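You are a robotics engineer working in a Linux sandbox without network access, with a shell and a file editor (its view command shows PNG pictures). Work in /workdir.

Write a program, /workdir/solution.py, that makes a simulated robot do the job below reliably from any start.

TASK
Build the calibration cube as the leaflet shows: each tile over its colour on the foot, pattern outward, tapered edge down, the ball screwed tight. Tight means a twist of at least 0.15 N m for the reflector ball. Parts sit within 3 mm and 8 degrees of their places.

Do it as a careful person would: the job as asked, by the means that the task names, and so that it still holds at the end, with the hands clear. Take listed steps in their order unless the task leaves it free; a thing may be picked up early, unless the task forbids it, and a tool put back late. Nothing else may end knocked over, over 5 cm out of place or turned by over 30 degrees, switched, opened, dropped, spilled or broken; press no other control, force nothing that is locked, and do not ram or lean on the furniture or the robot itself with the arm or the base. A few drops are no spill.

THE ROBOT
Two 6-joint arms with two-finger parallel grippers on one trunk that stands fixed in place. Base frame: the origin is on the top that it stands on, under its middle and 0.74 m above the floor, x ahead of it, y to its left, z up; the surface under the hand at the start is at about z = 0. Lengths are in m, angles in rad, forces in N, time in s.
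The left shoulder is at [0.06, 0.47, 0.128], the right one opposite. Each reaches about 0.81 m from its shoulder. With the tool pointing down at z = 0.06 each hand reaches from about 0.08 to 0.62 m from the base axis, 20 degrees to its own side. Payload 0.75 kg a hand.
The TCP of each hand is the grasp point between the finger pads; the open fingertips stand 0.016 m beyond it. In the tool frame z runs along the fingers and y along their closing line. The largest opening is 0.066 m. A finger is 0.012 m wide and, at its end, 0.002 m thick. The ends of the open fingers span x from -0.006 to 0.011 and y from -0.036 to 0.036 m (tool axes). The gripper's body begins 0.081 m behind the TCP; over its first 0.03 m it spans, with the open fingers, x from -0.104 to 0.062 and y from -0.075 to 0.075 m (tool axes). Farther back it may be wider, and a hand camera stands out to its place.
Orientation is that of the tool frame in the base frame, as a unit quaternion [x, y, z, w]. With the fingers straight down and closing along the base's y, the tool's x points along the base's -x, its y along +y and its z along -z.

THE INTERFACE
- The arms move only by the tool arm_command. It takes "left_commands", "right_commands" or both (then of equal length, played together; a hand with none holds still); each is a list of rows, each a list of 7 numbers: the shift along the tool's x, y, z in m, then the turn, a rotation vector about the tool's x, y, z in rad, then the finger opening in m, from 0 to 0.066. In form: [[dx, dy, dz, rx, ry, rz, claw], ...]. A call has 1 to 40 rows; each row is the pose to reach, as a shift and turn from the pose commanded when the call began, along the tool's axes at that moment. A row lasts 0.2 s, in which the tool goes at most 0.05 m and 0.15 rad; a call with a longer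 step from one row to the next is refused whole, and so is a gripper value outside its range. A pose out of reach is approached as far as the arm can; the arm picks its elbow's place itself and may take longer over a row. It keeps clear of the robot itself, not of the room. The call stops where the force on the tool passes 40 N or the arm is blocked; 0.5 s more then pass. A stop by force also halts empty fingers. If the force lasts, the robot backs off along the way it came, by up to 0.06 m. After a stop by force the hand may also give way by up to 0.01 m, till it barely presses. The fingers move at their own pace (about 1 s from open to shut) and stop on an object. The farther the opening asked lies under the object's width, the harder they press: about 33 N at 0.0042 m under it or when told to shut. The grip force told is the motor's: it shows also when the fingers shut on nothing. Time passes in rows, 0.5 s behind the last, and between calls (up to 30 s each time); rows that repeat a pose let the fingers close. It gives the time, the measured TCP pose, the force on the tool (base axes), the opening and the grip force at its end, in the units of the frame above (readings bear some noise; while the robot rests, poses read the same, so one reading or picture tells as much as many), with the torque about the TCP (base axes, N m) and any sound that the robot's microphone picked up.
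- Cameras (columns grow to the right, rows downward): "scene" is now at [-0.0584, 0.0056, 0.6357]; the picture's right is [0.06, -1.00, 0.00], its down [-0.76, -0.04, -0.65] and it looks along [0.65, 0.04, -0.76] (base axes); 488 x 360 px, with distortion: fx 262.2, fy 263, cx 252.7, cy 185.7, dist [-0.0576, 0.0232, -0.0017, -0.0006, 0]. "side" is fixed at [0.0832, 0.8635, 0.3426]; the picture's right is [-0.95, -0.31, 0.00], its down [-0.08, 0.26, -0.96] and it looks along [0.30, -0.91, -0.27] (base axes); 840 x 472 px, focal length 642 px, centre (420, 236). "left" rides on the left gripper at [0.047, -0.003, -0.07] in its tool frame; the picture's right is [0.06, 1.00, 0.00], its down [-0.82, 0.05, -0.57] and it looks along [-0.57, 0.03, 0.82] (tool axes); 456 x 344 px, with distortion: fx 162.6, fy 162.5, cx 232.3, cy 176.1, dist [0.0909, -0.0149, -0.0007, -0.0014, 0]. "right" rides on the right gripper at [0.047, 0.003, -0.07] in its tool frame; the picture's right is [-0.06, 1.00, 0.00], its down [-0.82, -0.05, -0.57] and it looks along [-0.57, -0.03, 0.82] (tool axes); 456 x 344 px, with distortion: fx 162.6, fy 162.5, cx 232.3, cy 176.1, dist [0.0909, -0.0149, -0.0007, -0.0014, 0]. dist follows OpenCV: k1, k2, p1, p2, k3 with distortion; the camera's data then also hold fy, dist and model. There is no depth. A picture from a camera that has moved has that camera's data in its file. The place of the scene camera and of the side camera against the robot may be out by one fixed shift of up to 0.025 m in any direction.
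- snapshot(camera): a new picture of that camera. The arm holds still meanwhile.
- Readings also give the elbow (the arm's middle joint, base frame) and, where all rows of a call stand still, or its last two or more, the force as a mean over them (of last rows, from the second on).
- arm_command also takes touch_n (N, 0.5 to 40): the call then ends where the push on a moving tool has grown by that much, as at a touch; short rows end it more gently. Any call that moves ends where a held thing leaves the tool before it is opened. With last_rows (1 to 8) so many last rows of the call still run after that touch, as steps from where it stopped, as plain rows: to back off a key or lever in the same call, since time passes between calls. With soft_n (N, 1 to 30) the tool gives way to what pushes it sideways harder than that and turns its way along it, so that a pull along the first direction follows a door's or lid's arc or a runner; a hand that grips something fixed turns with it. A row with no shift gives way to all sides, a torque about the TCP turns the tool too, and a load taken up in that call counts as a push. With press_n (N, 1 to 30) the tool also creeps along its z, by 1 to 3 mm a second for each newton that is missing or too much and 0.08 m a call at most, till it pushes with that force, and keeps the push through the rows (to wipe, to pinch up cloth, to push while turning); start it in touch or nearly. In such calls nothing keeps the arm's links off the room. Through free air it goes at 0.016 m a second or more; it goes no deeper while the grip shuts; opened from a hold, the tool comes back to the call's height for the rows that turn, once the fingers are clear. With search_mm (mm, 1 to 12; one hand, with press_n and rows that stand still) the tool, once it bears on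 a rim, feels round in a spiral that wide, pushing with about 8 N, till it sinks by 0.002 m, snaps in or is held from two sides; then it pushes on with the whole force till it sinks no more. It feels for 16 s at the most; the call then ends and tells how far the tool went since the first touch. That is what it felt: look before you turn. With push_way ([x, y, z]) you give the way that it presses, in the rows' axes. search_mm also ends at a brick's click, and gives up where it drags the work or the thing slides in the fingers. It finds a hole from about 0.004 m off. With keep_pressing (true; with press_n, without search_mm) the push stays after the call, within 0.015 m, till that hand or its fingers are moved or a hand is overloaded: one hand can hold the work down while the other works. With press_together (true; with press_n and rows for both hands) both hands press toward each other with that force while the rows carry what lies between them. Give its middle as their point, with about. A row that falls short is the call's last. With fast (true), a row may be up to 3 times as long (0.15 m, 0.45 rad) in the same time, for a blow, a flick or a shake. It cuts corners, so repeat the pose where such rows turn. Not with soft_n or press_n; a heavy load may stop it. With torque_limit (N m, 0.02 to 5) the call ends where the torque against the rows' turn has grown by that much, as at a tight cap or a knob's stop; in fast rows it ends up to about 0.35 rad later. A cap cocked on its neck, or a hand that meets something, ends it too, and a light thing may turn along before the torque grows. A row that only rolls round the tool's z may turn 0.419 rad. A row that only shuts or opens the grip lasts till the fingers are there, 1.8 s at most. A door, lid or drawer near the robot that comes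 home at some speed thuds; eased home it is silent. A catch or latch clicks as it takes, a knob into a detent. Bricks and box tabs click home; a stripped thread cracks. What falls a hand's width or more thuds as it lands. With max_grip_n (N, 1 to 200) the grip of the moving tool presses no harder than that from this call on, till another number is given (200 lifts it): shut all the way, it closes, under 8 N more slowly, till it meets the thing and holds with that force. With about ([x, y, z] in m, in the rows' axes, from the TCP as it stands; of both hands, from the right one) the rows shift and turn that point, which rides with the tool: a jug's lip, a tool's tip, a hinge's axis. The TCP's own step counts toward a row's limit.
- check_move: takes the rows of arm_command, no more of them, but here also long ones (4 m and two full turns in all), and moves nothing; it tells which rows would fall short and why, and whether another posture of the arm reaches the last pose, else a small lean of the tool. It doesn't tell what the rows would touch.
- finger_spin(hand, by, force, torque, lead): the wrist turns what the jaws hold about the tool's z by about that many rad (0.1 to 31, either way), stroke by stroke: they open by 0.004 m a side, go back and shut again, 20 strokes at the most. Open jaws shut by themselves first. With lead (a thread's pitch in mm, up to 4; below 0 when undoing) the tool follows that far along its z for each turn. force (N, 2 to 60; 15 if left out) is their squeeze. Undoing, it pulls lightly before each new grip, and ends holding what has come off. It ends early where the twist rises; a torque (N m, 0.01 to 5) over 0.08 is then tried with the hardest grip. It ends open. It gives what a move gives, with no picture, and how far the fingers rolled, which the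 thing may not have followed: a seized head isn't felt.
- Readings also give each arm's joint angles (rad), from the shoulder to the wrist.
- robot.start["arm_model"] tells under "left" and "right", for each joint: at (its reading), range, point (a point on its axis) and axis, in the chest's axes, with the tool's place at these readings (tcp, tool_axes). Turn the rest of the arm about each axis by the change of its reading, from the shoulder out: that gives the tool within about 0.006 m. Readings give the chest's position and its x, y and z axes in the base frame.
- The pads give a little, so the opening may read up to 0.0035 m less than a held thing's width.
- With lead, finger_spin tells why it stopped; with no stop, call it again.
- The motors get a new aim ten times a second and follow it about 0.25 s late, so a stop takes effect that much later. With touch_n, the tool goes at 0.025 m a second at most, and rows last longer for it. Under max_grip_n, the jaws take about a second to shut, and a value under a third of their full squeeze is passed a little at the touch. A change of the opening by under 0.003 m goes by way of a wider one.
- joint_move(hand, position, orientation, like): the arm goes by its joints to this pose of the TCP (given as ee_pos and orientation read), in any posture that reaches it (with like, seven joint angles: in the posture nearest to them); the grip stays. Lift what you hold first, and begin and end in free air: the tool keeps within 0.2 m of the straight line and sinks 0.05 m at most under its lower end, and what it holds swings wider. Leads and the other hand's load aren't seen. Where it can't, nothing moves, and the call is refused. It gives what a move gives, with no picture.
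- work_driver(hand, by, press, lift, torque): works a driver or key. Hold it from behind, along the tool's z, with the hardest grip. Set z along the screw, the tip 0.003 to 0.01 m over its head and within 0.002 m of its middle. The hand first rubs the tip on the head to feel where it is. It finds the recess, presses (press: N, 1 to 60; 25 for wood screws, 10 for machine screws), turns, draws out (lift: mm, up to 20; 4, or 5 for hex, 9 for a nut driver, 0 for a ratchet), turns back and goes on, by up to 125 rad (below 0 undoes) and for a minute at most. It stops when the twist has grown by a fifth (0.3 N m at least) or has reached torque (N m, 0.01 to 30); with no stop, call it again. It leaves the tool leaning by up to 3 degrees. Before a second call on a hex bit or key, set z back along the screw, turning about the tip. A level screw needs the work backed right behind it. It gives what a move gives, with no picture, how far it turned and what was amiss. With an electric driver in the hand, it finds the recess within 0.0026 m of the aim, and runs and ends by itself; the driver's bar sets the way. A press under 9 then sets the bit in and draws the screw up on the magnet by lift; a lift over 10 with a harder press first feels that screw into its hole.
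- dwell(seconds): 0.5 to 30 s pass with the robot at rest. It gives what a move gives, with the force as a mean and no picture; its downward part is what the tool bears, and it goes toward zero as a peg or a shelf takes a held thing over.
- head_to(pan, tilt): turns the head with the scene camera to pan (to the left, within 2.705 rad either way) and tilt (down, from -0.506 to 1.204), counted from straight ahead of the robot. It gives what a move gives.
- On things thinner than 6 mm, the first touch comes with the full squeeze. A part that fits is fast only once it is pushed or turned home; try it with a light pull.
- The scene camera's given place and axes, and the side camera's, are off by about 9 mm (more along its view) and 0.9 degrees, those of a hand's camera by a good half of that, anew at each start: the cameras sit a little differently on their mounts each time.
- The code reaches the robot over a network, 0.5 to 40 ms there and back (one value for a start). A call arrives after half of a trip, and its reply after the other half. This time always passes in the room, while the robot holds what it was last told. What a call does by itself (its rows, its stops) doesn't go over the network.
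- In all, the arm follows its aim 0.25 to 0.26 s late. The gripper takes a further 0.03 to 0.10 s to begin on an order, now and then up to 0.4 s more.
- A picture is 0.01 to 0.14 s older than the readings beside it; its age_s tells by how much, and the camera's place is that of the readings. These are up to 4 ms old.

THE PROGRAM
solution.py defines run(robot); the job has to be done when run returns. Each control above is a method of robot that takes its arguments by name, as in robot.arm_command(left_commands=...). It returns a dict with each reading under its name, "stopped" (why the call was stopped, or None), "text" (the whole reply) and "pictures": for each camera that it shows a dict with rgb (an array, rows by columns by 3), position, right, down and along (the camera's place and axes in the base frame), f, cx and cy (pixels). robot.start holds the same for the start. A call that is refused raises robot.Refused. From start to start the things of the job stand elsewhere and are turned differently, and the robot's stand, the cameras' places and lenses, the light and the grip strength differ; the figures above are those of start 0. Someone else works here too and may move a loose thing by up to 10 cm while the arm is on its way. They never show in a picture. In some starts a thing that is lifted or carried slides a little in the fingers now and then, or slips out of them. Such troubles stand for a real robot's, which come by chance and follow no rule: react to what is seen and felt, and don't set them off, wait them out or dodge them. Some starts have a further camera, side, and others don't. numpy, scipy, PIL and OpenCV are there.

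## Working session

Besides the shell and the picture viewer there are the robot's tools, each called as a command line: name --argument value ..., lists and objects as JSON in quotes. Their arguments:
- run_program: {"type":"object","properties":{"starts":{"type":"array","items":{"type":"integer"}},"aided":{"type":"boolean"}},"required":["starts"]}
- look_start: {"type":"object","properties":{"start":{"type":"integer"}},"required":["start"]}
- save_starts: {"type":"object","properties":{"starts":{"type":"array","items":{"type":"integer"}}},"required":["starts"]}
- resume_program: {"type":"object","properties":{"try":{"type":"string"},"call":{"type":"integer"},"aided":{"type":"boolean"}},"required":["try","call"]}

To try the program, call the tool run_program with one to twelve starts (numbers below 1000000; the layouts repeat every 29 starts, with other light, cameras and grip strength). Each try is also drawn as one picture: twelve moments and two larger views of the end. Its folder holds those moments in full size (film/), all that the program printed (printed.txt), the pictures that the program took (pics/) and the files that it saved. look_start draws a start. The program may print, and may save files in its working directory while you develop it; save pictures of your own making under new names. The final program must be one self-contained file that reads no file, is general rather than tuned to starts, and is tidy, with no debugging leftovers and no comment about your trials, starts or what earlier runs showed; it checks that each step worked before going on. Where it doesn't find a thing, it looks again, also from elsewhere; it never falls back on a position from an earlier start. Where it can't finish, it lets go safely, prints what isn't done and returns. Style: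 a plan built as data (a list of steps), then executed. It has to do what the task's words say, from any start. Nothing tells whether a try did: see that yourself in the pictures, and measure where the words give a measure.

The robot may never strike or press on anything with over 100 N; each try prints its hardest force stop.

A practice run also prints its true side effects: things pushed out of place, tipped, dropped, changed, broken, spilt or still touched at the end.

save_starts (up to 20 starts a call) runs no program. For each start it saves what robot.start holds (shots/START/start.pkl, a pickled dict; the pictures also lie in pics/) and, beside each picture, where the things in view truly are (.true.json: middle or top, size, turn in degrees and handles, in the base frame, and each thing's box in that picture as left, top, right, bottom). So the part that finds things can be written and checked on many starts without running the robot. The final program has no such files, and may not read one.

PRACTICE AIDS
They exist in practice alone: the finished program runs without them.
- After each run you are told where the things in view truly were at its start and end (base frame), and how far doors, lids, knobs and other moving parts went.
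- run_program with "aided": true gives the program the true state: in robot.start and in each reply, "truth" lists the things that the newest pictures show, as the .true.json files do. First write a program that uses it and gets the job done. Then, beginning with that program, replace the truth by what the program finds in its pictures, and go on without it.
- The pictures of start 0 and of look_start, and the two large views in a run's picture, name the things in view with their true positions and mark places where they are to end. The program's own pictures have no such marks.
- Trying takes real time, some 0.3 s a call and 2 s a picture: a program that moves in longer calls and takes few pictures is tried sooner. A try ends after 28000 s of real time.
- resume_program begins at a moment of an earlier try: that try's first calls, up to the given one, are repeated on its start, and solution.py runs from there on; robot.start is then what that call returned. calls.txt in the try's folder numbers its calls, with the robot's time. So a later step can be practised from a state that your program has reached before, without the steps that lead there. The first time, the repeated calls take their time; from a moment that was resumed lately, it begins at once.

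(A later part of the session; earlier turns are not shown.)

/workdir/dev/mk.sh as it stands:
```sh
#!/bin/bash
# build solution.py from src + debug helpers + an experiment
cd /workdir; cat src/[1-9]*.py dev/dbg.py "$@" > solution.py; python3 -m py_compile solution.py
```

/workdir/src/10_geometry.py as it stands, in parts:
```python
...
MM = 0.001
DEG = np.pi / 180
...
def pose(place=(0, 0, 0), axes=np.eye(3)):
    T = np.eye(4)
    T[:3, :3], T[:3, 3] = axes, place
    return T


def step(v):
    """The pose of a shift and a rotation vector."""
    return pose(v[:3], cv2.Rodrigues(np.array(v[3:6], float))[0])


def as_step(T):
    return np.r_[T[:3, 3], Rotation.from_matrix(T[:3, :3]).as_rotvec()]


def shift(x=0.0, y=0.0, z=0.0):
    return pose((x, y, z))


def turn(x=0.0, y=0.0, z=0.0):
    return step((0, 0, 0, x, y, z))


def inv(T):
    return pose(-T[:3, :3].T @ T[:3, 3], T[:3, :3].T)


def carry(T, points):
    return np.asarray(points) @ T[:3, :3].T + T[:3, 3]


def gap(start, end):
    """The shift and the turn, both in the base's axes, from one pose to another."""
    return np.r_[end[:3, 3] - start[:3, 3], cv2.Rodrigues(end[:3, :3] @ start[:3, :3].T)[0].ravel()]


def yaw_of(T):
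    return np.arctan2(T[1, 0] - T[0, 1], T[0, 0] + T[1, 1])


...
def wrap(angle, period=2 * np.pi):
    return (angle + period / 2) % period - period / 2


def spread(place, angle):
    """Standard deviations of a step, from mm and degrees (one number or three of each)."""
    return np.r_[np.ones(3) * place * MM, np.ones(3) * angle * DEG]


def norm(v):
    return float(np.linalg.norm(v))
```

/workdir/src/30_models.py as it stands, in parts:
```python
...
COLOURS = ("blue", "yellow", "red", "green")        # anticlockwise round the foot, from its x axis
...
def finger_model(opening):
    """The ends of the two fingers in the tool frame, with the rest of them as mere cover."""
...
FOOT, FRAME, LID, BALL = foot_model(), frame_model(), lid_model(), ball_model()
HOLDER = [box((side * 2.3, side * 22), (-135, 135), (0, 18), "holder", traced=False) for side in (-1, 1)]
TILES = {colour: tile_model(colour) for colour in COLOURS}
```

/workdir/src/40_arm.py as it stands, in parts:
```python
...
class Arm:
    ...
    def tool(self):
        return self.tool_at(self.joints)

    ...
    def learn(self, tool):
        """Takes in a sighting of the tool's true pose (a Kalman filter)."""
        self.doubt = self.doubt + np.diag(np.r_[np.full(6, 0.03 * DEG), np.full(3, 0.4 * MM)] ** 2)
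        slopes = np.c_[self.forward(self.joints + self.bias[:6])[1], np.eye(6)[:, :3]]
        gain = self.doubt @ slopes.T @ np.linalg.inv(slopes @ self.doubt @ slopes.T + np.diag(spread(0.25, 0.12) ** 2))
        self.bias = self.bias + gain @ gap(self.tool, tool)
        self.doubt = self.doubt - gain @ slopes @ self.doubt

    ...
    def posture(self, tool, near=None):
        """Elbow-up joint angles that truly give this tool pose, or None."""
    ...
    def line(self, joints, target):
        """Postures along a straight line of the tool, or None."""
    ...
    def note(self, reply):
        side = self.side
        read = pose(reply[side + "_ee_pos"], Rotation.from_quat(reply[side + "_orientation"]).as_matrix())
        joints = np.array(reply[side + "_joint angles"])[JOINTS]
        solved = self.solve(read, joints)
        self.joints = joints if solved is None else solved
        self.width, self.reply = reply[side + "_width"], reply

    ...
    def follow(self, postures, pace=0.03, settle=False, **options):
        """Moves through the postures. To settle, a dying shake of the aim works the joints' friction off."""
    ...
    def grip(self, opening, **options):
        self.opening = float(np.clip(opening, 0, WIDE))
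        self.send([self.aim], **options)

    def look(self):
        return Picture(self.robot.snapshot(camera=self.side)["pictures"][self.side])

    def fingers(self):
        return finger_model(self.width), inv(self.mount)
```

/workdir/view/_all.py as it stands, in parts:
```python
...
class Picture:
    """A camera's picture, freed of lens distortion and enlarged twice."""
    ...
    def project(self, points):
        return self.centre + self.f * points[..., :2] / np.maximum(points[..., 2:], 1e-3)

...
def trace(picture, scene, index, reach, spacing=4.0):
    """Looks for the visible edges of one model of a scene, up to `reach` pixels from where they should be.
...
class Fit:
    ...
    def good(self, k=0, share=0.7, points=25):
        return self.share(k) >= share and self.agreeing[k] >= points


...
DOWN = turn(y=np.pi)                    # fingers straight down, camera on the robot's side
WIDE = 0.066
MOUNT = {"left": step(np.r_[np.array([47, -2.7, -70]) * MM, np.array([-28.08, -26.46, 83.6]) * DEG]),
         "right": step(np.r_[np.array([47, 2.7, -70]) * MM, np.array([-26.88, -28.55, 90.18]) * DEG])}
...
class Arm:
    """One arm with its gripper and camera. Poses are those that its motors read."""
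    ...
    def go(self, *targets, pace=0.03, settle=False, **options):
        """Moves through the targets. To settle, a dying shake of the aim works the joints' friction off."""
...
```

```bash
cd /workdir && cat > dev/dbg.py <<'E'

import pickle as _pk, time as _time
np.set_printoptions(precision=2, suppress=True, linewidth=190)
_N=[0]; _LAST={}
def mmdeg(v): return np.r_[v[:3]*1000,np.degrees(v[3:6])]
def pp(T): return mmdeg(as_step(T))
def keep(robot,cam,name,**extra):
    r=robot.snapshot(camera=cam); p=r['pictures'][cam]
    n=f"s{_N[0]:03d}_{name}_{cam}"; _N[0]+=1
    cv2.imwrite(n+'.png',np.asarray(p['rgb'])[...,::-1]); _pk.dump(dict(pic=dict(p),truth=r.get('truth'),**extra),open(n+'.pkl','wb'))
    _LAST['truth']={t['name']:t for t in r.get('truth') or []}; _LAST['name']=n
    return Picture(p)
def _look(arm):
    return keep(arm.robot,arm.side,arm.held.name.split()[0] if arm.held else 'look',tool=arm.tool,width=arm.width,mount=arm.mount,hold=arm.held and arm.held.hold)
Arm.look=_look
def true_pose(t): return shift(*t['centre'][:2],t['foot_top_z'][0])@turn(z=t['yaw']*DEG)
def overlay(pic,scene,count,tag=''):
    im=(255*(pic.rgb[...,::-1]/255)**0.7).astype(np.uint8)
    for k in range(count):
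        P,n,at,ok=trace(pic,scene,k,3)
        uv=pic.project(carry(scene[k][1],P)); m=np.abs((uv*n).sum(1)-at)
        for p,o,e in zip(uv,ok,m):
            cv2.circle(im,tuple(int(round(c*16)) for c in p),14,(0,255,0) if o and e<1.3 else (0,0,255) if not o else (255,0,255),-1,cv2.LINE_AA,4)
    cv2.imwrite('o'+_LAST.get('name','s')[1:]+tag+'.jpg',im,[1,92])
_fit=fit
def fit(views,prior,*a,**k):
    t=_time.process_time(); r=_fit(views,prior,*a,**k); overlay(*views(r.x)[-1])
    print('   fit',_LAST.get('name'),[f'{a}/{b}' for a,b in zip(r.agreeing,r.expected)],*[mmdeg(r.x[i:i+6]) for i in range(0,len(r.x)-5,6)],f'{_time.process_time()-t:.1f}s')
    return r
def truth_of(*names):
    return '; '.join(f"{n}: {t['centre']} yaw {t['yaw']} tilt {t['tilt']} z {t['foot_top_z']}" for n,t in _LAST['truth'].items() if any(k in n for k in names))
E
cat > dev/e_ins.py <<'E'

@dataclass(eq=False)
class Part:
    name: str
    model: list
    seat: np.ndarray
    pose: np.ndarray = None
    hold: np.ndarray = None
def pinch(p,yaw,lean=0): return shift(*np.array(p)*MM)@turn(z=yaw)@turn(y=lean)@DOWN@inv(PAD)
class Job:
    def __init__(s,robot):
        s.robot=robot; s.L,s.R=Arm(robot,'left'),Arm(robot,'right'); TR={t['name']:t for t in robot.start['truth']}
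        s.foot=true_pose(TR['target foot'])@turn(z=np.pi/2); s.built=[]
        s.frame=Part('frame',FRAME,shift(z=.06),true_pose(TR['cube frame']))
        s.lid=Part('lid',LID,shift(z=.052),true_pose(TR['cube lid']))
        s.ball=Part('ball',BALL,shift(z=.071),true_pose(TR['reflector ball']))
        s.tiles={c:Part(c,TILES[c],turn(z=k*np.pi/2)@shift(.025,0,.006),true_pose(TR[c+' marker tile'])@turn(z=-np.pi/2)) for k,c in enumerate(COLOURS)}
        s.holder=true_pose(TR['tile holder'])@turn(z=-np.pi/2)
    def travel(s,arm,T,z=0.2,**k):
        a=arm.tool; up=shift(z=max(0,z-a[2,3]))@a
        path=(arm.line(arm.aim,up) or [])
        top=arm.posture(shift(z=max(0,z-T[2,3]))@T)
        if top is None: top=arm.posture(T)
        arm.follow(path+[top]+arm.line(top,T),**k)
    def park(s,arm): s.travel(arm,shift(0.32,0.5*np.sign(arm.shoulder[1]),0.24)@DOWN)
    def calib(s,arm):
        s.travel(arm,shift(0.25,0.3*np.sign(arm.shoulder[1]),0.24)@DOWN)
        pic=arm.look(); m=finger_model(arm.width)
        r=fit(lambda x:[(pic,[(m,inv(MOUNT[arm.side]@step(x)))],1)],spread((4,4,6),0.5),(40,25,14,7,3)); arm.mount=MOUNT[arm.side]@step(r.x)
        for yaw,lean,z in ((0,0,.2),(90,0,.2),(90,25,.2)):
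            T=s.foot@shift(z=z)@turn(z=-np.sign(arm.shoulder[1])*yaw*DEG)@turn(y=-lean*DEG)@DOWN
            if arm.posture(T) is None: continue
            s.travel(arm,T); s.sight(arm,True)
        s.park(arm)
    def sight(s,arm,wide=False):
        pic=arm.look(); part=arm.held; fr=s.frame in s.built
        def views(x):
            C=inv(arm.tool@step(x[:6])@arm.mount); sc=[(FOOT,C@s.foot)]
            if part: sc.append((part.model,inv(arm.mount)@PAD@step(x[6:12])@inv(PAD)@part.hold))
            if fr:
                F=C@s.frame.pose@step(x[12:18]); sc.append((FRAME,F)); n=len(sc); sc+=[(p.model,F@p.seat) for p in s.built if p is not s.frame]
            else: n=len(sc)
            return [(pic,sc+[arm.fingers()],n)]
        r=fit(views,np.r_[spread(8,3) if wide else spread(2,0.7),spread((3,.5,4),(1.5,3,1)),spread((.5,.5,1),(.5,.5,2))],(40,25,14,7,3) if wide else (20,12,7,3))
        if r.good(0,.6): arm.learn(arm.tool@step(r.x[:6]))
        if part: part.hold=PAD@step(r.x[6:12])@inv(PAD)@part.hold
        if fr: s.frame.pose=s.frame.pose@step(r.x[12:18])
    def locate(s,arm,part,prior,reaches):
        pic=arm.look(); C=inv(arm.camera); T=part.pose
        extra=(lambda x:[(HOLDER,C@T@step(x)@inv(T0)@s.holder)]) if part.name in COLOURS else (lambda x:[]); T0=shift(*-np.r_[0,0,0])@part.first
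        r=fit(lambda x:[(pic,[(part.model,C@T@step(x)),arm.fingers(),*extra(x)],1)],prior,reaches); part.pose=T@step(r.x)
    def pick(s,arm,part,G,opening):
        part.first=part.pose; arm.opening=opening
        s.travel(arm,shift(z=0.07)@part.pose@G); s.locate(arm,part,spread((10,10,4),(1,1,3)),(40,25,14,7,3))
        arm.go(shift(z=0.04)@part.pose@G,settle=True); s.locate(arm,part,spread(2,.7),(14,7,3))
        arm.go(part.pose@G,pace=0.01,settle=True); s.locate(arm,part,spread(1.5,.5),(14,7,3)); print('at',pp(inv(part.pose@G)@arm.tool))
        arm.go(part.pose@G,settle=True); print('at',pp(inv(part.pose@G)@arm.tool))
        arm.grip(0); part.hold=inv(arm.tool)@part.pose; arm.held=part; print('width',arm.width)
        arm.go(shift(z=0.03)@arm.tool,pace=0.005)
    def align(s,arm,part,goal,tol):
        for k in range(6):
            arm.go(goal()@inv(part.hold),pace=0.01,settle=True); s.sight(arm)
            miss=gap(goal(),arm.tool@part.hold); print('align',mmdeg(miss),'hold',pp(inv(PAD)@part.hold@DOWN)[:3],truth_of(part.name))
            if norm(miss[:2])<tol and norm(miss[3:])<1*DEG: return
    def lower(s,arm,part,goal,heights):
        for h in heights:
            st=arm.go(shift(z=h*MM)@goal@inv(part.hold),pace=0.002,settle='in touch'); pre=gap(goal,arm.tool@part.hold); s.sight(arm)
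            print('lower',h,st,'read',mmdeg(pre),'seen',mmdeg(gap(goal,arm.tool@part.hold)),'F',arm.reply[arm.side+'_wrist_force'],truth_of(part.name),arm.reply.get('sound'),[l for l in arm.reply['text'].split('\n') if 'ound' in l or 'click' in l])
    def release(s,arm,part,opening):
        arm.go(arm.tool,settle='in touch'); arm.grip(opening); print(arm.reply['text'][-200:]); arm.held=None; s.built.append(part)
        arm.go(shift(z=0.03)@arm.tool,pace=0.005); 
def run(robot):
    J=Job(robot); L,R=J.L,J.R; J.park(L); J.park(R); J.calib(L); J.calib(R)
    # frame
    p=J.frame; k=round(wrap(-yaw_of(p.pose))/(np.pi/2)); p.pose=p.pose@turn(z=k*np.pi/2)
    J.pick(L,p,pinch((-24,0,26),0),WIDE); goal=J.foot@p.seat@turn(z=-np.pi/2)
    J.travel(L,shift(z=.1)@goal@inv(p.hold),z=.21); J.align(L,p,lambda:shift(z=.087)@goal,1.2*MM); J.align(L,p,lambda:shift(z=.014)@goal,.5*MM)
    J.lower(L,p,goal,(5,0,-8)); p.pose=J.foot@p.seat; J.release(L,p,WIDE); L.go(shift(z=.05)@L.tool); J.sight(L); print('frame',pp(inv(J.foot)@p.pose),truth_of('frame')); J.park(L)
    for c in ('green','red','yellow','blue'):
        p=J.tiles[c]; goal=lambda:J.frame.pose@p.seat
        G=pinch((0,0,30),np.pi); print('=====',c)
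        J.pick(R,p,G,0.053); J.travel(R,shift(z=.085)@goal()@inv(p.hold),z=.21); J.sight(R)
        J.align(R,p,lambda:shift(z=.055)@goal(),.5*MM); J.lower(R,p,goal(),(45,35,25)); J.release(R,p,0.053); J.sight(R); print(truth_of(c,'frame'))
    J.park(R)
    p=J.lid; k=round(wrap(-yaw_of(p.pose))/(np.pi/2)); p.pose=p.pose@turn(z=k*np.pi/2); print('===== lid')
    J.pick(L,p,pinch((0,0,12.5),0),0.036); goal=lambda:J.frame.pose@p.seat@turn(z=-np.pi/2)
    J.travel(L,shift(z=.045)@goal()@inv(p.hold),z=.2); J.align(L,p,lambda:shift(z=.033)@goal(),.6*MM); J.align(L,p,lambda:shift(z=.009)@goal(),.5*MM)
    J.lower(L,p,goal(),(0,-8)); J.release(L,p,0.036); J.sight(L); print(truth_of('lid','frame'))
    p=J.ball; p.pose=shift(*p.pose[:3,3]); print('===== ball')
    J.pick(L,p,pinch((0,0,7),0)@shift(x=0.003),0.04); goal=lambda:J.foot@shift(z=.131)@turn(z=-np.pi/2)
    J.travel(L,shift(z=.03)@goal()@inv(p.hold),z=.2); J.align(L,p,lambda:shift(z=.012)@goal(),.5*MM)
    J.lower(L,p,goal(),(4,-4))
    for k in range(3):
        r=robot.finger_spin(hand='left',by=25,lead=1,torque=0.25,force=20); print(r['text']); L.note(r); L.aim=L.joints; L.opening=L.width; L.held=None; L.look(); print(truth_of('ball','lid'))
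    L.grip(0.04); L.go(shift(z=.05)@L.tool); J.park(L)
E
dev/mk.sh dev/e_ins.py
```

```text
(no output)
```

run_program --starts '[2]' --aided true

```text
start 2: the program crashed; ended at 589 s after 252 calls; force stops 1, the hardest at 40 N; side effects: none; picture: runs/010_start2/film.png
truly, at the start (base frame, m): cube frame middle [0.203, 0.13, 0.028], turned -122.0 degrees; red marker tile middle [0.211, -0.316, 0.031], turned -71.0 degrees; green marker tile middle [0.168, -0.191, 0.031], turned -71.0 degrees; blue marker tile middle [0.232, -0.379, 0.031], turned -71.0 degrees; yellow marker tile middle [0.19, -0.254, 0.031], turned -71.0 degrees; cube lid middle [0.308, 0.211, 0.009], turned -124.0 degrees; reflector ball middle [0.063, 0.215, 0.019], turned -106.0 degrees; calibration cube leaflet middle [0.489, -0.147, 0.133], turned -90.0 degrees; target foot middle [0.238, -0.022, 0.069], turned -90.0 degrees; tile holder middle [0.2, -0.285, 0.009], turned -71.0 degrees
truly, at the end (base frame, m): cube frame middle [0.233, -0.035, 0.092], turned 174.0 degrees; red marker tile middle [0.215, -0.034, 0.091], turned -93.0 degrees; green marker tile middle [0.269, -0.165, 0.002], turned -169.0 degrees; blue marker tile middle [0.227, 0.083, 0.002], turned 142.0 degrees; yellow marker tile middle [0.162, 0.078, 0.002], turned -56.0 degrees; cube lid middle [0.107, -0.128, 0.009], turned -76.0 degrees; reflector ball middle [0.239, -0.022, 0.156], turned 34.0 degrees; target foot middle [0.239, -0.022, 0.069], turned -90.0 degrees; calibration cube leaflet middle [0.489, -0.147, 0.133], turned -90.0 degrees; tile holder middle [0.194, -0.288, 0.009], turned -72.0 degrees
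gripper_force: 2.8
left_joint angles: [1.232, 0.653, 0.0, 0.66, 0.01, 1.803, -0.866]
left_elbow: [0.136, 0.254, 0.33]
right_ee_pos: [0.3177, -0.4999, 0.2383]
right_orientation: [0.011, 0.999, 0.03, 0.012]
right_wrist_force: [-0.4, 0.0, -0.2]
right_mean force: [0.04, 0.03, 0.19]
right_torque: [-0.02, 0.03, 0.04]
right_width: 0.0534
right_gripper_force: 0.0
right_joint angles: [-0.164, -0.34, 0.0, 1.887, 0.063, 1.58, -0.143]
right_elbow: [0.0169, -0.463, 0.4309]
chest position: [-0.0, 0.0001, 0.128]
chest axes: [[1.0, 0.0, 0.0], [0.0, 1.0, 0.0], [0.0, 0.0, 1.0]]
head pan, tilt: [-0.34, 1.058]
stops so far: 1, the hardest at 40 N
fingers rolled: 0.0
strokes: 0
stopped: the jaws are shut, and hold nothing
cube lid: [0.107, -0.128, 0.009] yaw -76.0 tilt 0 z [0.0, 0.019]; reflector ball: [0.239, -0.022, 0.156] yaw 34.0 tilt 0 z [0.137, 0.175]
clock: 588.0
left_ee_pos: [0.2325, -0.0257, 0.2071]
left_orientation: [0.867, 0.498, -0.008, 0.011]
left_wrist_force: [1.2, -4.5, 2.4]
left_mean force: [1.9, -5.77, 2.57]
left_torque: [0.13, -0.02, 0.0]
left_width: 0.0
left_gripper_force: 2.8
left_joint angles: [1.232, 0.653, 0.0, 0.661, 0.01, 1.803, -0.866]
left_elbow: [0.136, 0.254, 0.33]
right_ee_pos: [0.3177, -0.4999, 0.2383]
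right_orientation: [0.011, 0.999, 0.03, 0.012]
right_wrist_force: [-0.3, -0.5, 0.2]
right_mean force: [-0.03, 0.09, -0.07]
right_torque: [-0.02, 0.03, -0.01]
right_width: 0.0534
right_gripper_force: 0.1
right_joint angles: [-0.164, -0.34, 0.0, 1.887, 0.063, 1.58, -0.143]
right_elbow: [0.0169, -0.463, 0.4309]
chest position: [-0.0, 0.0001, 0.128]
chest axes: [[1.0, 0.0, 0.0], [0.0, 1.0, 0.0], [0.0, 0.0, 1.0]]
head pan, tilt: [-0.34, 1.058]
stops so far: 1, the hardest at 40 N
fingers rolled: 0.0
strokes: 0
stopped: the jaws are shut, and hold nothing
cube lid: [0.107, -0.128, 0.009] yaw -76.0 tilt 0 z [0.0, 0.019]; reflector ball: [0.239, -0.022, 0.156] yaw 34.0 tilt 0 z [0.137, 0.175]
Traceback (most recent call last):
  File "solution.py", line 617, in run
    L.grip(0.04); L.go(shift(z=.05)@L.tool); J.park(L)
                  ~~~~^^^^^^^^^^^^^^^^^^^^^
  File "solution.py", line 480, in go
    raise Trouble(f"the {self.side} arm cannot reach {target[:3, 3].round(3)}")
<run_path>.Trouble: the left arm cannot reach [ 0.24 -0.02  0.26]
```

```bash
cd /workdir && grep -v "^left_\|^right_\|^chest\|^head\|^clock" runs/010_start2/printed.txt | cut -c1-330 | head -150
```

```text
   fit s000_look_left ['130/130'] [ 1.29 -1.47  4.29 -0.08  0.11 -0.27] 0.0s
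   fit s001_look_left ['350/350'] [-5.08  3.43 -0.39 -1.86 -1.79 -0.74] [0. 0. 0. 0. 0. 0.] [0. 0. 0. 0. 0. 0.] 0.4s
   fit s002_look_left ['336/336'] [-0.27  0.33  0.28  0.41  0.4  -0.03] [0. 0. 0. 0. 0. 0.] [0. 0. 0. 0. 0. 0.] 0.4s
   fit s003_look_left ['220/220'] [ 1.44 -0.12 -0.12  0.49 -0.24  0.1 ] [0. 0. 0. 0. 0. 0.] [0. 0. 0. 0. 0. 0.] 0.3s
   fit s004_look_right ['110/110'] [ 4.04  1.25 -5.92  0.06 -0.36 -0.37] 0.0s
   fit s005_look_right ['331/331'] [-4.18 -1.47  1.52  1.71 -1.28 -1.12] [0. 0. 0. 0. 0. 0.] [0. 0. 0. 0. 0. 0.] 0.4s
   fit s006_look_right ['313/313'] [-0.66  0.38 -0.08 -0.    0.26  0.04] [0. 0. 0. 0. 0. 0.] [0. 0. 0. 0. 0. 0.] 0.4s
   fit s007_look_right ['215/215'] [ 0.55 -1.46 -0.13 -0.55 -0.04 -0.1 ] [0. 0. 0. 0. 0. 0.] [0. 0. 0. 0. 0. 0.] 0.5s
   fit s008_look_left ['212/217'] [-0.79  1.11 -0.04  0.08  0.02 -0.17] 0.2s
   fit s009_look_left ['269/277'] [ 0.37  0.36  0.27  0.09 -0.02 -0.04] 0.2s
   fit s010_look_left ['351/360'] [ 0.05 -0.3   0.08 -0.09 -0.01  0.29] 0.2s
at [-1.47 -0.83 -1.74  0.29 -0.19  0.31]
at [-0.49 -0.5  -0.29 -0.01 -0.    0.17]
width 0.0583
   fit s011_frame_left ['210/210', '305/318'] [-0.49  0.06  0.68  0.12 -0.02  0.04] [-0.29 -0.48  0.32  0.02 -0.08 -0.06] [0. 0. 0. 0. 0. 0.] 0.6s
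align [ 0.3  -2.06 -5.17  0.3   0.15  0.07] hold [-23.6    0.1   26.73] cube frame: [0.238, -0.025, 0.17] yaw -180.0 tilt 0 z [0.141, 0.198]
   fit s012_frame_left ['207/207', '306/318'] [-0.35  0.09  0.08  0.16  0.1   0.03] [ 0.01 -0.02  0.   -0.01 -0.01 -0.01] [0. 0. 0. 0. 0. 0.] 0.5s
align [ 0.91  0.02  0.24 -0.08 -0.03 -0.16] hold [-23.59   0.09  26.73] cube frame: [0.239, -0.022, 0.176] yaw 180.0 tilt 0 z [0.147, 0.204]
   fit s013_frame_left ['256/260', '265/280'] [-0.83 -0.04 -0.13  0.13  0.31  0.1 ] [-0.05 -0.    0.08 -0.06 -0.06 -0.01] [0. 0. 0. 0. 0. 0.] 0.5s
align [-1.14 -0.09 -1.3   0.11  0.11 -0.29] hold [-23.67   0.12  26.78] cube frame: [0.237, -0.022, 0.101] yaw 180.0 tilt 0 z [0.073, 0.129]
   fit s014_frame_left ['253/256', '274/281'] [-0.13 -0.42  0.2   0.05  0.19  0.1 ] [-0.01  0.    0.01  0.01  0.    0.  ] [0. 0. 0. 0. 0. 0.] 0.6s
align [-0.87 -0.05 -0.53  0.33 -0.03  0.01] hold [-23.68   0.11  26.79] cube frame: [0.237, -0.022, 0.102] yaw -180.0 tilt 0 z [0.074, 0.131]
   fit s015_frame_left ['258/260', '263/271'] [-0.63  0.08 -0.43 -0.15  0.24  0.07] [-0.03  0.01  0.05  0.01  0.01 -0.  ] [0. 0. 0. 0. 0. 0.] 0.5s
align [ 0.08 -0.02 -2.18  0.39  0.12  0.05] hold [-23.7    0.12  26.84] cube frame: [0.238, -0.022, 0.1] yaw -180.0 tilt 0 z [0.072, 0.129]
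   fit s016_frame_left ['261/265', '259/269'] [-0.01 -0.26 -0.02  0.04  0.11  0.09] [-0.01  0.01  0.01  0.    0.02  0.01] [0. 0. 0. 0. 0. 0.] 0.6s
lower 5 None read [ 0.27  0.2   6.53 -0.02 -0.11  0.24] seen [ 0.04  0.21  6.5   0.03 -0.1   0.2 ] F [-1.1, 3.1, -3.5] cube frame: [0.238, -0.022, 0.095] yaw -180.0 tilt 0 z [0.066, 0.123] None []
   fit s017_frame_left ['274/279', '258/266'] [ 0.07  0.27 -0.1   0.01  0.02  0.06] [-0.   -0.01  0.01 -0.06  0.02 -0.04] [0. 0. 0. 0. 0. 0.] 0.6s
lower 0 None read [-0.51 -0.28  0.11  0.02 -0.09  0.16] seen [-0.26 -0.21  0.18  0.05 -0.15  0.18] F [0.2, 1.4, -1.2] cube frame: [0.238, -0.022, 0.088] yaw -180.0 tilt 0 z [0.06, 0.117] None []
   fit s018_frame_left ['280/284', '258/267'] [ 0.1   0.07 -0.04  0.01 -0.   -0.04] [ 0.01 -0.01  0.01  0.    0.04  0.02] [0. 0. 0. 0. 0. 0.] 0.5s
lower -8 None read [ 0.06 -0.54  0.07 -0.43 -0.13 -0.16] seen [ 0.11 -0.43  0.07 -0.39 -0.12 -0.16] F [0.2, -1.3, 6.8] cube frame: [0.238, -0.022, 0.088] yaw 180.0 tilt 1 z [0.06, 0.117] None []
43]
left joints allow a turn about the tool's z of: [2.618, -3.316]
   fit s019_look_left ['250/250', '150/151'] [ 1.01  0.05  0.37 -0.1  -0.23 -0.1 ] [0. 0. 0. 0. 0. 0.] [ 0.34  0.01  0.14 -0.16  0.08  0.16] 0.5s
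frame [ 0.34  0.01 60.14 -0.16  0.08  0.16] cube frame: [0.238, -0.022, 0.088] yaw -180.0 tilt 0 z [0.06, 0.116]
===== green
   fit s020_look_right ['52/54'] [-1.84  1.47  0.03  0.14  0.27 -0.46] 0.2s
   fit s021_look_right ['88/93'] [-0.46  0.65 -0.43  0.11  0.25  0.11] 0.1s
   fit s022_look_right ['157/166'] [ 0.76 -0.53  0.67 -0.07 -0.43  0.07] 0.1s
at [ 0.13 -0.38  0.83  0.11 -0.39 -0.26]
at [-1.01  1.32 -0.42 -0.26 -0.21 -0.13]
width 0.0423
   fit s023_green_right ['194/194', '171/171', '78/78'] [-0.95  0.62 -0.45 -0.13  0.15 -0.02] [-0.25  1.31 -0.1  -0.13 -0.23 -0.2 ] [ 0.2  -0.23  0.19  0.19 -0.   -0.16] 0.5s
   fit s024_green_right ['195/195', '163/163', '103/103'] [ 0.13  0.27  0.52 -0.05  0.09  0.04] [ 0.06  0.01 -0.03 -0.03  0.31  0.03] [-0.03 -0.09 -0.12  0.03 -0.13 -0.05] 0.5s
align [ 0.75 -0.68 -2.21 -0.76  0.35 -0.06] hold [ 0.91 -0.04 30.27] green marker tile: [0.239, -0.047, 0.144] yaw 0.0 tilt 1 z [0.119, 0.169]
   fit s025_green_right ['199/199', '158/158', '111/111'] [ 0.32 -0.03  0.46 -0.02 -0.12  0.07] [-0.01  0.   -0.01  0.01 -0.09  0.03] [ 0.11 -0.09  0.24  0.11  0.   -0.07] 0.6s
align [ 0.22  0.72 -3.65 -0.28  0.19  0.13] hold [ 0.85 -0.04 30.26] green marker tile: [0.239, -0.046, 0.142] yaw 0.0 tilt 0 z [0.117, 0.167]
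   fit s026_green_right ['191/191', '160/160', '100/100'] [-0.52  0.24 -0.43  0.02  0.02  0.02] [-0.03 -0.    0.07  0.07  0.01  0.01] [-0.23  0.16 -0.05 -0.03  0.11  0.17] 0.5s
align [-0.66 -0.8  -0.22 -0.25 -0.01 -0.22] hold [ 0.82 -0.08 30.33] green marker tile: [0.238, -0.048, 0.146] yaw 0.0 tilt 0 z [0.121, 0.171]
   fit s027_green_right ['196/196', '159/159', '102/102'] [ 0.23 -0.2  -0.07  0.   -0.02  0.01] [-0.    0.01 -0.    0.01 -0.    0.03] [ 0.03 -0.07  0.14  0.03  0.09 -0.  ] 0.6s
align [-0.02 -0.05 -1.61 -0.19 -0.02 -0.09] hold [ 0.82 -0.08 30.33] green marker tile: [0.238, -0.047, 0.145] yaw 0.0 tilt 0 z [0.12, 0.17]
   fit s028_green_right ['205/205', '159/160', '106/106'] [-0.85  0.04  0.05  0.    0.5   0.07] [ 0.01 -0.01 -0.07  0.01 -0.07  0.  ] [ 0.15  0.43  0.01  1.25 -0.08 -0.25] 0.4s
lower 45 None read [ 0.93  0.57 49.66  0.62 -0.17 -0.3 ] seen [ 0.9   1.13 49.66  0.55 -0.16 -0.31] F [-0.1, -0.5, 4.1] green marker tile: [0.239, -0.047, 0.141] yaw 0.0 tilt 1 z [0.116, 0.166] None []
   fit s029_green_right ['215/215', '164/165', '102/102'] [ 0.31 -0.15 -0.25 -0.03  0.16 -0.03] [-0.    0.    0.06 -0.15  0.53 -0.02] [-0.08  0.31 -0.02  0.01 -0.15  0.47] 0.5s
lower 35 None read [ 0.97  2.88 49.58  1.77 -0.56 -0.28] seen [ 1.    2.31 49.7   1.2  -0.4  -0.25] F [0.5, 1.9, 15.4] green marker tile: [0.239, -0.046, 0.141] yaw 0.0 tilt 1 z [0.116, 0.166] None []
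   fit s030_green_right ['175/207', '106/208', '17/124'] [-1.22 -0.07  0.04 -0.05  0.55  0.01] [-0.06  0.04 -4.25 -2.98  9.6  -2.13] [-0.08 -1.07 -0.98  0.04  0.08 -4.94] 0.5s
lower 25 None read [ 1.79 -2.26 30.08  0.23 -0.22 -0.32] seen [ 0.32 -6.51 34.84 -9.51  2.77  1.89] F [1.0, -2.3, 3.6] green marker tile: [0.24, -0.056, 0.125] yaw 0.0 tilt 39 z [0.104, 0.145] None []
nts allow a turn about the tool's z of: [3.316, -2.618]
heard: thud
   fit s031_look_right ['193/221', '39/149'] [-0.06  1.14  0.05  0.39  0.13  0.03] [0. 0. 0. 0. 0. 0.] [ 0.73 -0.77 -0.46  0.05  0.13  4.56] 0.5s
cube frame: [0.238, -0.036, 0.091] yaw -179.0 tilt 25 z [0.053, 0.129]; green marker tile: [0.269, -0.165, 0.002] yaw -169.0 tilt 90 z [0.0, 0.004]
===== red
   fit s032_look_right ['52/53'] [ 0.82 -0.27  0.72 -0.02 -0.01  0.51] 0.2s
   fit s033_look_right ['87/90'] [-0.12 -0.11 -0.18  0.23  0.18 -0.11] 0.1s
   fit s034_look_right ['160/167'] [ 0.18 -0.42  0.41  0.04 -0.29 -0.13] 0.1s
at [ 0.94  1.11  0.84 -0.41 -0.41 -0.03]
at [ 0.1   0.8  -0.17 -0.35 -0.05 -0.14]
width 0.0423
   fit s035_red_right ['184/189', '168/170', '42/70'] [-0.79 -0.34 -0.4  -0.07 -0.08 -0.11] [0.15 0.96 0.23 0.01 0.1  0.53] [ 0.07 -0.4   0.06  0.01 -0.1  -3.48] 0.6s
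   fit s036_red_right ['177/182', '145/165', '37/91'] [-0.7  -0.32  0.2  -0.25  0.03 -0.01] [ 0.04  0.02 -0.09  0.1   0.06 -0.  ] [-0.05 -0.25  0.09  0.02 -0.03  1.03] 0.4s
align [-11.51   4.98   3.7    0.4    0.28   0.07] hold [ 0.18 -0.16 30.32] red marker tile: [0.203, -0.02, 0.148] yaw -92.0 tilt 3 z [0.123, 0.174]
   fit s037_red_right ['209/212', '145/166', '47/102'] [ 0.44 -1.39 -0.01 -0.62 -0.24  0.03] [-0.01 -0.    0.1  -0.04  0.15 -0.06] [ 0.09  0.14 -0.3  -0.17 -0.13  1.74] 0.6s
align [ 5.94 -2.91 -5.26 -0.5   0.15 -2.41] hold [ 0.24 -0.15 30.43] red marker tile: [0.221, -0.027, 0.139] yaw -93.0 tilt 1 z [0.114, 0.165]
   fit s038_red_right ['206/210', '140/159', '48/108'] [-0.1   0.09  0.16 -0.25 -0.07  0.08] [-0.   -0.    0.01  0.02  0.04  0.03] [-0.15  0.06 -0.17  0.06 -0.01  0.05] 0.6s
align [ 4.65 -1.95 -4.57 -0.76 -0.18 -0.23] hold [ 0.26 -0.16 30.44] red marker tile: [0.219, -0.026, 0.14] yaw -91.0 tilt 1 z [0.115, 0.165]
   fit s039_red_right ['201/205', '140/159', '49/103'] [ 0.04  0.07 -0.15 -0.11 -0.03 -0.05] [ 0.    0.01 -0.    0.    0.1   0.07] [-0.06 -0.04  0.04  0.13  0.    0.22] 0.5s
align [ 3.24 -0.54 -2.12 -0.27  0.04 -0.72] hold [ 0.31 -0.16 30.43] red marker tile: [0.217, -0.025, 0.142] yaw -91.0 tilt 2 z [0.117, 0.168]
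   fit s040_red_right ['200/205', '142/160', '46/104'] [ 0.33  0.4   0.5  -0.02 -0.18  0.08] [-0.01 -0.01  0.07  0.01  0.11 -0.02] [-0.13 -0.1  -0.14  0.13 -0.2  -0.24] 0.6s
align [ 1.25 -1.54 -2.73 -0.76  0.41 -0.  ] hold [ 0.37 -0.17 30.5 ] red marker tile: [0.216, -0.026, 0.142] yaw -91.0 tilt 1 z [0.116, 0.167]
   fit s041_red_right ['199/204', '141/157', '47/101'] [-0.3   0.11 -0.27 -0.07 -0.01  0.03] [ 0.01  0.01 -0.02 -0.01  0.03 -0.  ] [ 0.17  0.   -0.01 -0.   -0.22  0.06] 0.6s
align [ 1.48 -0.59 -2.28 -0.36  0.08 -0.18] hold [ 0.4  -0.16 30.48] red marker tile: [0.216, -0.026, 0.142] yaw -91.0 tilt 2 z [0.116, 0.167]
   fit s042_red_right ['197/203', '133/155', '46/114'] [ 0.27 -0.95  0.05 -0.25 -0.07  0.04] [ 0.01 -0.01 -0.05 -0.03 -0.12 -0.04] [-0.06  0.36 -0.4  -0.1  -0.02  0.15] 0.4s
lower 45 None read [ 0.53  0.07 44.5  -0.01 -0.03 -0.11] seen [ 0.4  -0.61 44.49  0.08 -0.16 -0.09] F [0.1, 3.1, -0.9] red marker tile: [0.214, -0.025, 0.134] yaw -91.0 tilt 2 z [0.108, 0.159] None []
   fit s043_red_right ['207/213', '137/155', '48/127'] [-0.27 -1.    0.38 -0.48  0.08 -0.  ] [ 0.02 -0.   -0.08 -0.01 -0.11 -0.07] [ 0.03  0.52 -0.6  -0.38 -0.09  0.43] 0.5s
lower 35 None read [ 1.72  0.67 37.17  0.31 -0.27 -0.04] seen [ 1.98  0.01 36.96  0.43 -0.37  0.01] F [0.5, 2.3, 1.7] red marker tile: [0.216, -0.024, 0.126] yaw -91.0 tilt 2 z [0.1, 0.152] None []
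   fit s044_red_right ['215/223', '134/148', '46/156'] [ 0.05  0.79 -0.17 -0.06 -0.02 -0.07] [-0.    0.01  0.1  -0.01  0.43 -0.03] [-0.01  0.07 -0.12  0.03  0.03  0.57] 0.6s
lower 25 None read [ 0.77  0.22 24.36 -0.02  0.1  -0.04] seen [ 0.5   0.9  24.44  0.02  0.52  0.03] F [-0.1, -0.2, -1.6] red marker tile: [0.215, -0.023, 0.114] yaw -91.0 tilt 2 z [0.088, 0.139] None []
1]
right joints allow a turn about the tool's z of: [1.745, -4.189]
   fit s045_look_right ['219/226', '48/169'] [ 0.06 -0.21  0.19 -0.13  0.13 -0.06] [0. 0. 0. 0. 0. 0.] [-0.12  0.48 -0.45 -0.26  0.16  0.91] 0.4s
cube frame: [0.233, -0.037, 0.091] yaw -178.0 tilt 29 z [0.047, 0.135]; red marker tile: [0.215, -0.038, 0.09] yaw -85.0 tilt 29 z [0.058, 0.122]
===== yellow
   fit s046_look_right ['53/53'] [ 2.38  1.17 -0.54  0.05  0.47 -0.39] 0.2s
   fit s047_look_right ['87/91'] [ 0.03 -0.13 -0.05  0.06  0.36 -0.04] 0.1s
   fit s048_look_right ['167/168'] [ 0.92 -0.24  0.66 -0.1  -0.39 -0.18] 0.1s
at [-1.65  0.91 -0.59 -0.32 -0.63  0.07]
at [ 0.45 -0.45  0.27  0.03  0.13  0.07]
width 0.0423
   fit s049_yellow_right ['180/184', '145/158', '10/70'] [-0.04  0.4  -0.46 -0.11 -0.07  0.02] [ 0.03 -0.1   6.61  0.22  0.44  0.07] [-0.04  0.03  0.28  0.14  0.01  0.47] 0.5s
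   fit s050_yellow_right ['196/198', '131/147', '16/102'] [ 0.92 -0.26  0.3  -0.06 -0.37 -0.06] [-0.04 -0.    0.09  0.08  0.01  0.14] [ 0.09 -0.31  0.72  0.24 -0.01  0.3 ] 0.5s
align [ 0.61  0.19 -2.57 -0.76 -0.03 -0.47] hold [-0.61 -0.18 36.54] yellow marker tile: [0.238, 0.001, 0.142] yaw -178.0 tilt 1 z [0.117, 0.167]
   fit s051_yellow_right ['195/197', '135/151', '15/103'] [-0.15  0.06  0.07 -0.07 -0.13  0.08] [-0.03  0.    0.06  0.02  0.13 -0.01] [ 0.03 -0.24  0.02  0.15  0.02  0.18] 0.6s
align [ 0.51  0.14 -3.9  -0.59  0.06 -0.32] hold [-0.56 -0.19 36.6 ] yellow marker tile: [0.238, 0.001, 0.141] yaw -178.0 tilt 1 z [0.115, 0.166]
   fit s052_yellow_right ['195/197', '134/149', '18/100'] [-0.21 -0.07 -0.11 -0.06 -0.25  0.04] [ 0.05 -0.   -0.13 -0.04 -0.11 -0.08] [-0.   -0.2   0.17  0.16 -0.01 -0.13] 0.5s
align [ 0.68  0.71 -2.84 -0.69 -0.07  0.03] hold [-0.58 -0.17 36.47] yellow marker tile: [0.238, 0.001, 0.142] yaw -178.0 tilt 1 z [0.117, 0.167]
   fit s053_yellow_right ['193/196', '133/147', '17/98'] [-0.11 -0.12  0.11 -0.12 -0.14  0.02] [ 0.01 -0.   -0.04 -0.03  0.08 -0.01] [ 0.17 -0.28  0.63  0.18  0.15 -0.97] 0.7s
align [-0.04  0.29 -2.44 -0.19 -0.12  0.86] hold [-0.52 -0.15 36.43] yellow marker tile: [0.238, 0.0, 0.143] yaw -178.0 tilt 2 z [0.118, 0.168]
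   fit s054_yellow_right ['196/198', '131/140', '15/108'] [-0.75  0.24 -0.03 -0.12  0.21  0.11] [ 0.02  0.01 -0.   -0.01 -0.01  0.03] [-0.04  0.   -0.13  0.02 -0.07  0.68] 0.5s
lower 45 None read [-0.32 -0.15 44.57 -0.1  -0.2   0.27] seen [-0.04 -0.66 44.62 -0.05 -0.25  0.2 ] F [1.6, 3.4, -0.2] yellow marker tile: [0.238, 0.0, 0.135] yaw -179.0 tilt 2 z [0.11, 0.16] None []
   fit s055_yellow_right ['201/201', '137/144', '19/122'] [ 0.29  0.    0.02  0.01  0.02 -0.01] [ 0.   -0.    0.01 -0.02  0.06 -0.06] [ 0.04 -0.21 -0.5   0.06 -0.17  0.62] 0.5s
lower 35 None read [ 0.42  0.48 32.87  0.02  0.17  0.28] seen [ 0.42  0.76 32.86  0.09  0.15  0.35] F [2.3, 7.1, 1.4] yellow marker tile: [0.239, 0.001, 0.123] yaw -179.0 tilt 2 z [0.098, 0.148] None []
   fit s056_yellow_right ['210/210', '124/124', '16/142'] [ 0.04  0.   -0.18 -0.09 -0.   -0.07] [ 0.01  0.01 -0.02 -0.09  0.09 -0.01] [ 0.03 -0.03 -0.15 -0.02 -0.23 -1.38] 0.4s
lower 25 None read [-0.12  0.59 23.07  0.02  0.07  0.25] seen [-0.04  0.7  23.24  0.12 -0.05  0.28] F [0.7, 2.6, 1.2] yellow marker tile: [0.238, 0.001, 0.114] yaw -179.0 tilt 2 z [0.088, 0.139] None []
61]
right joints allow a turn about the tool's z of: [0.175, -5.76]
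   fit s057_look_right ['208/213', '24/144'] [ 0.72  0.57 -0.16  0.2  -0.18  0.01] [0. 0. 0. 0. 0. 0.] [-0.44 -0.21 -0.24  0.06 -0.14 -0.33] 0.5s
cube frame: [0.233, -0.036, 0.091] yaw 179.0 tilt 29 z [0.048, 0.135]; yellow marker tile: [0.163, 0.078, 0.002] yaw -55.0 tilt 90 z [0.0, 0.004]
===== blue
   fit s058_look_right ['51/54'] [ 2.9   1.26 -1.37  0.21 -0.02  0.1 ] 0.2s
   fit s059_look_right ['86/90'] [-0.27 -0.08 -0.11  0.04  0.3  -0.02] 0.1s
   fit s060_look_right ['162/167'] [ 0.53 -0.46  0.85 -0.1  -0.05 -0.04] 0.1s
at [-0.61  1.36  0.82 -0.58 -0.16 -0.13]
at [ 0.74  0.38 -0.23 -0.4   0.22 -0.12]
width 0.0423
   fit s061_blue_right ['168/175', '161/169', '14/69'] [-0.14  0.97 -0.5  -0.05 -0.37 -0.01] [-0.15  0.46  0.22  0.04  0.1  -0.24] [-0.41  0.22  0.27 -0.08 -0.09 -0.11] 0.4s
   fit s062_blue_right ['185/195', '148/159', '13/103'] [-0.87 -0.71  0.7  -0.2  -0.13 -0.06] [-0.    0.01  0.03  0.02  0.2   0.18] [-0.14 -0.28  0.36  0.17  0.   -0.56] 0.5s
align [ 0.57  1.62 -6.44 -1.01 -0.15  0.55] hold [-0.9  -0.24 30.48] blue marker tile: [0.262, -0.023, 0.138] yaw 91.0 tilt 2 z [0.113, 0.164]
   fit s063_blue_right ['181/190', '146/156', '14/96'] [-0.62  0.64 -0.39  0.07  0.09 -0.04] [0.02 0.01 0.01 0.02 0.16 0.01] [-0.21  0.32 -0.11 -0.03  0.03 -0.01] 0.5s
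align [ 0.52 -2.05 -3.88 -0.58 -0.24  0.01] hold [-0.8  -0.24 30.5 ] blue marker tile: [0.262, -0.026, 0.141] yaw 90.0 tilt 2 z [0.115, 0.166]
   fit s064_blue_right ['188/197', '145/156', '14/98'] [ 0.13  0.15  0.62  0.13  0.04 -0.02] [-0.03 -0.01  0.   -0.01 -0.21 -0.04] [-0.07  0.11 -0.05 -0.22 -0.11  0.62] 0.5s
align [ 0.56 -0.56 -3.04 -0.01  0.21 -0.44] hold [-0.94 -0.25 30.5 ] blue marker tile: [0.263, -0.024, 0.142] yaw 90.0 tilt 2 z [0.116, 0.167]
   fit s065_blue_right ['180/190', '148/159', '14/98'] [ 0.59 -0.26 -0.16  0.08 -0.06  0.08] [ 0.01  0.   -0.01  0.01  0.05  0.03] [-0.13 -0.01  0.1  -0.22 -0.13  0.85] 0.5s
align [ 1.03 -1.07 -1.39  0.04  0.1  -1.02] hold [-0.91 -0.25 30.49] blue marker tile: [0.262, -0.025, 0.144] yaw 91.0 tilt 2 z [0.118, 0.169]
   fit s066_blue_right ['187/196', '148/159', '13/94'] [ 0.52 -0.8  -0.36 -0.16 -0.12 -0.04] [ 0.04  0.02 -0.11 -0.03 -0.06 -0.02] [-0.12 -0.15  0.21 -0.12 -0.13  0.72] 0.4s
align [ 0.36 -0.22 -0.06 -0.03  0.44 -0.91] hold [-0.89 -0.22 30.38] blue marker tile: [0.261, -0.024, 0.145] yaw 91.0 tilt 2 z [0.12, 0.17]
   fit s067_blue_right ['186/195', '145/156', '15/97'] [-0.   -0.04  0.05 -0.26 -0.21  0.05] [ 0.   -0.01  0.02  0.01  0.09 -0.03] [-0.29 -0.22  0.45 -0.12 -0.17  0.77] 0.7s
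align [ 0.27 -1.15 -1.19 -0.32  0.13 -0.64] hold [-0.84 -0.23 30.41] blue marker tile: [0.261, -0.025, 0.144] yaw 92.0 tilt 2 z [0.119, 0.17]
   fit s068_blue_right ['190/198', '143/150', '14/110'] [-0.57  0.09  0.17 -0.09  0.13 -0.08] [-0.01  0.01  0.06  0.    0.11  0.07] [-0.2  -0.1   0.28  0.15 -0.03  0.11] 0.5s
lower 45 None read [-1.17 -1.06 43.4  -0.21  0.14 -0.11] seen [-1.55 -1.17 43.2  -0.23  0.01 -0.15] F [0.4, -0.7, -1.0] blue marker tile: [0.259, -0.025, 0.134] yaw 93.0 tilt 2 z [0.109, 0.159] None []
   fit s069_blue_right ['196/204', '142/151', '14/125'] [ 0.2  -0.12 -0.14 -0.01  0.07  0.01] [ 0.01 -0.01  0.04 -0.12  0.19 -0.09] [-0.1  -0.05 -0.32 -0.1  -0.23  0.75] 0.5s
lower 35 None read [-0.13 -0.7  35.47 -0.01  0.03  0.02] seen [ 0.16 -0.64 35.55 -0.12 -0.19  0.1 ] F [-0.7, -2.5, -1.5] blue marker tile: [0.261, -0.024, 0.126] yaw 93.0 tilt 2 z [0.101, 0.152] None []
   fit s070_blue_right ['208/216', '146/155', '14/141'] [-0.92  0.08  0.09 -0.08  0.2   0.04] [-0.05  0.    0.07  0.08 -0.09  0.06] [-0.09  0.    0.23  0.04 -0.08  1.78] 0.5s
lower 25 None read [ 1.88  0.01 24.52  0.   -0.06 -0.29] seen [ 1.08 -0.06 24.35  0.05  0.   -0.34] F [2.1, -0.6, -1.8] blue marker tile: [0.262, -0.024, 0.115] yaw 93.0 tilt 2 z [0.09, 0.141] None []
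1]
right joints allow a turn about the tool's z of: [5.061, -1.047]
   fit s071_look_right ['202/213', '18/160'] [0.2  0.47 0.07 0.17 0.06 0.15] [0. 0. 0. 0. 0. 0.] [ 0.15  0.06 -0.85  0.17 -0.16 -0.49] 0.5s
cube frame: [0.233, -0.037, 0.091] yaw -175.0 tilt 30 z [0.047, 0.135]; blue marker tile: [0.227, 0.083, 0.002] yaw 142.0 tilt 90 z [0.0, 0.004]
===== lid
   fit s072_look_left ['126/126'] [-0.15 -1.01 -0.9   0.19  0.55  0.32] 0.2s
   fit s073_look_left ['131/131'] [ 0.11 -0.04  0.25 -0.29  0.17  0.07] 0.1s
   fit s074_look_left ['155/155'] [ 0.48  0.03 -0.29  0.18 -0.34 -0.12] 0.1s
```

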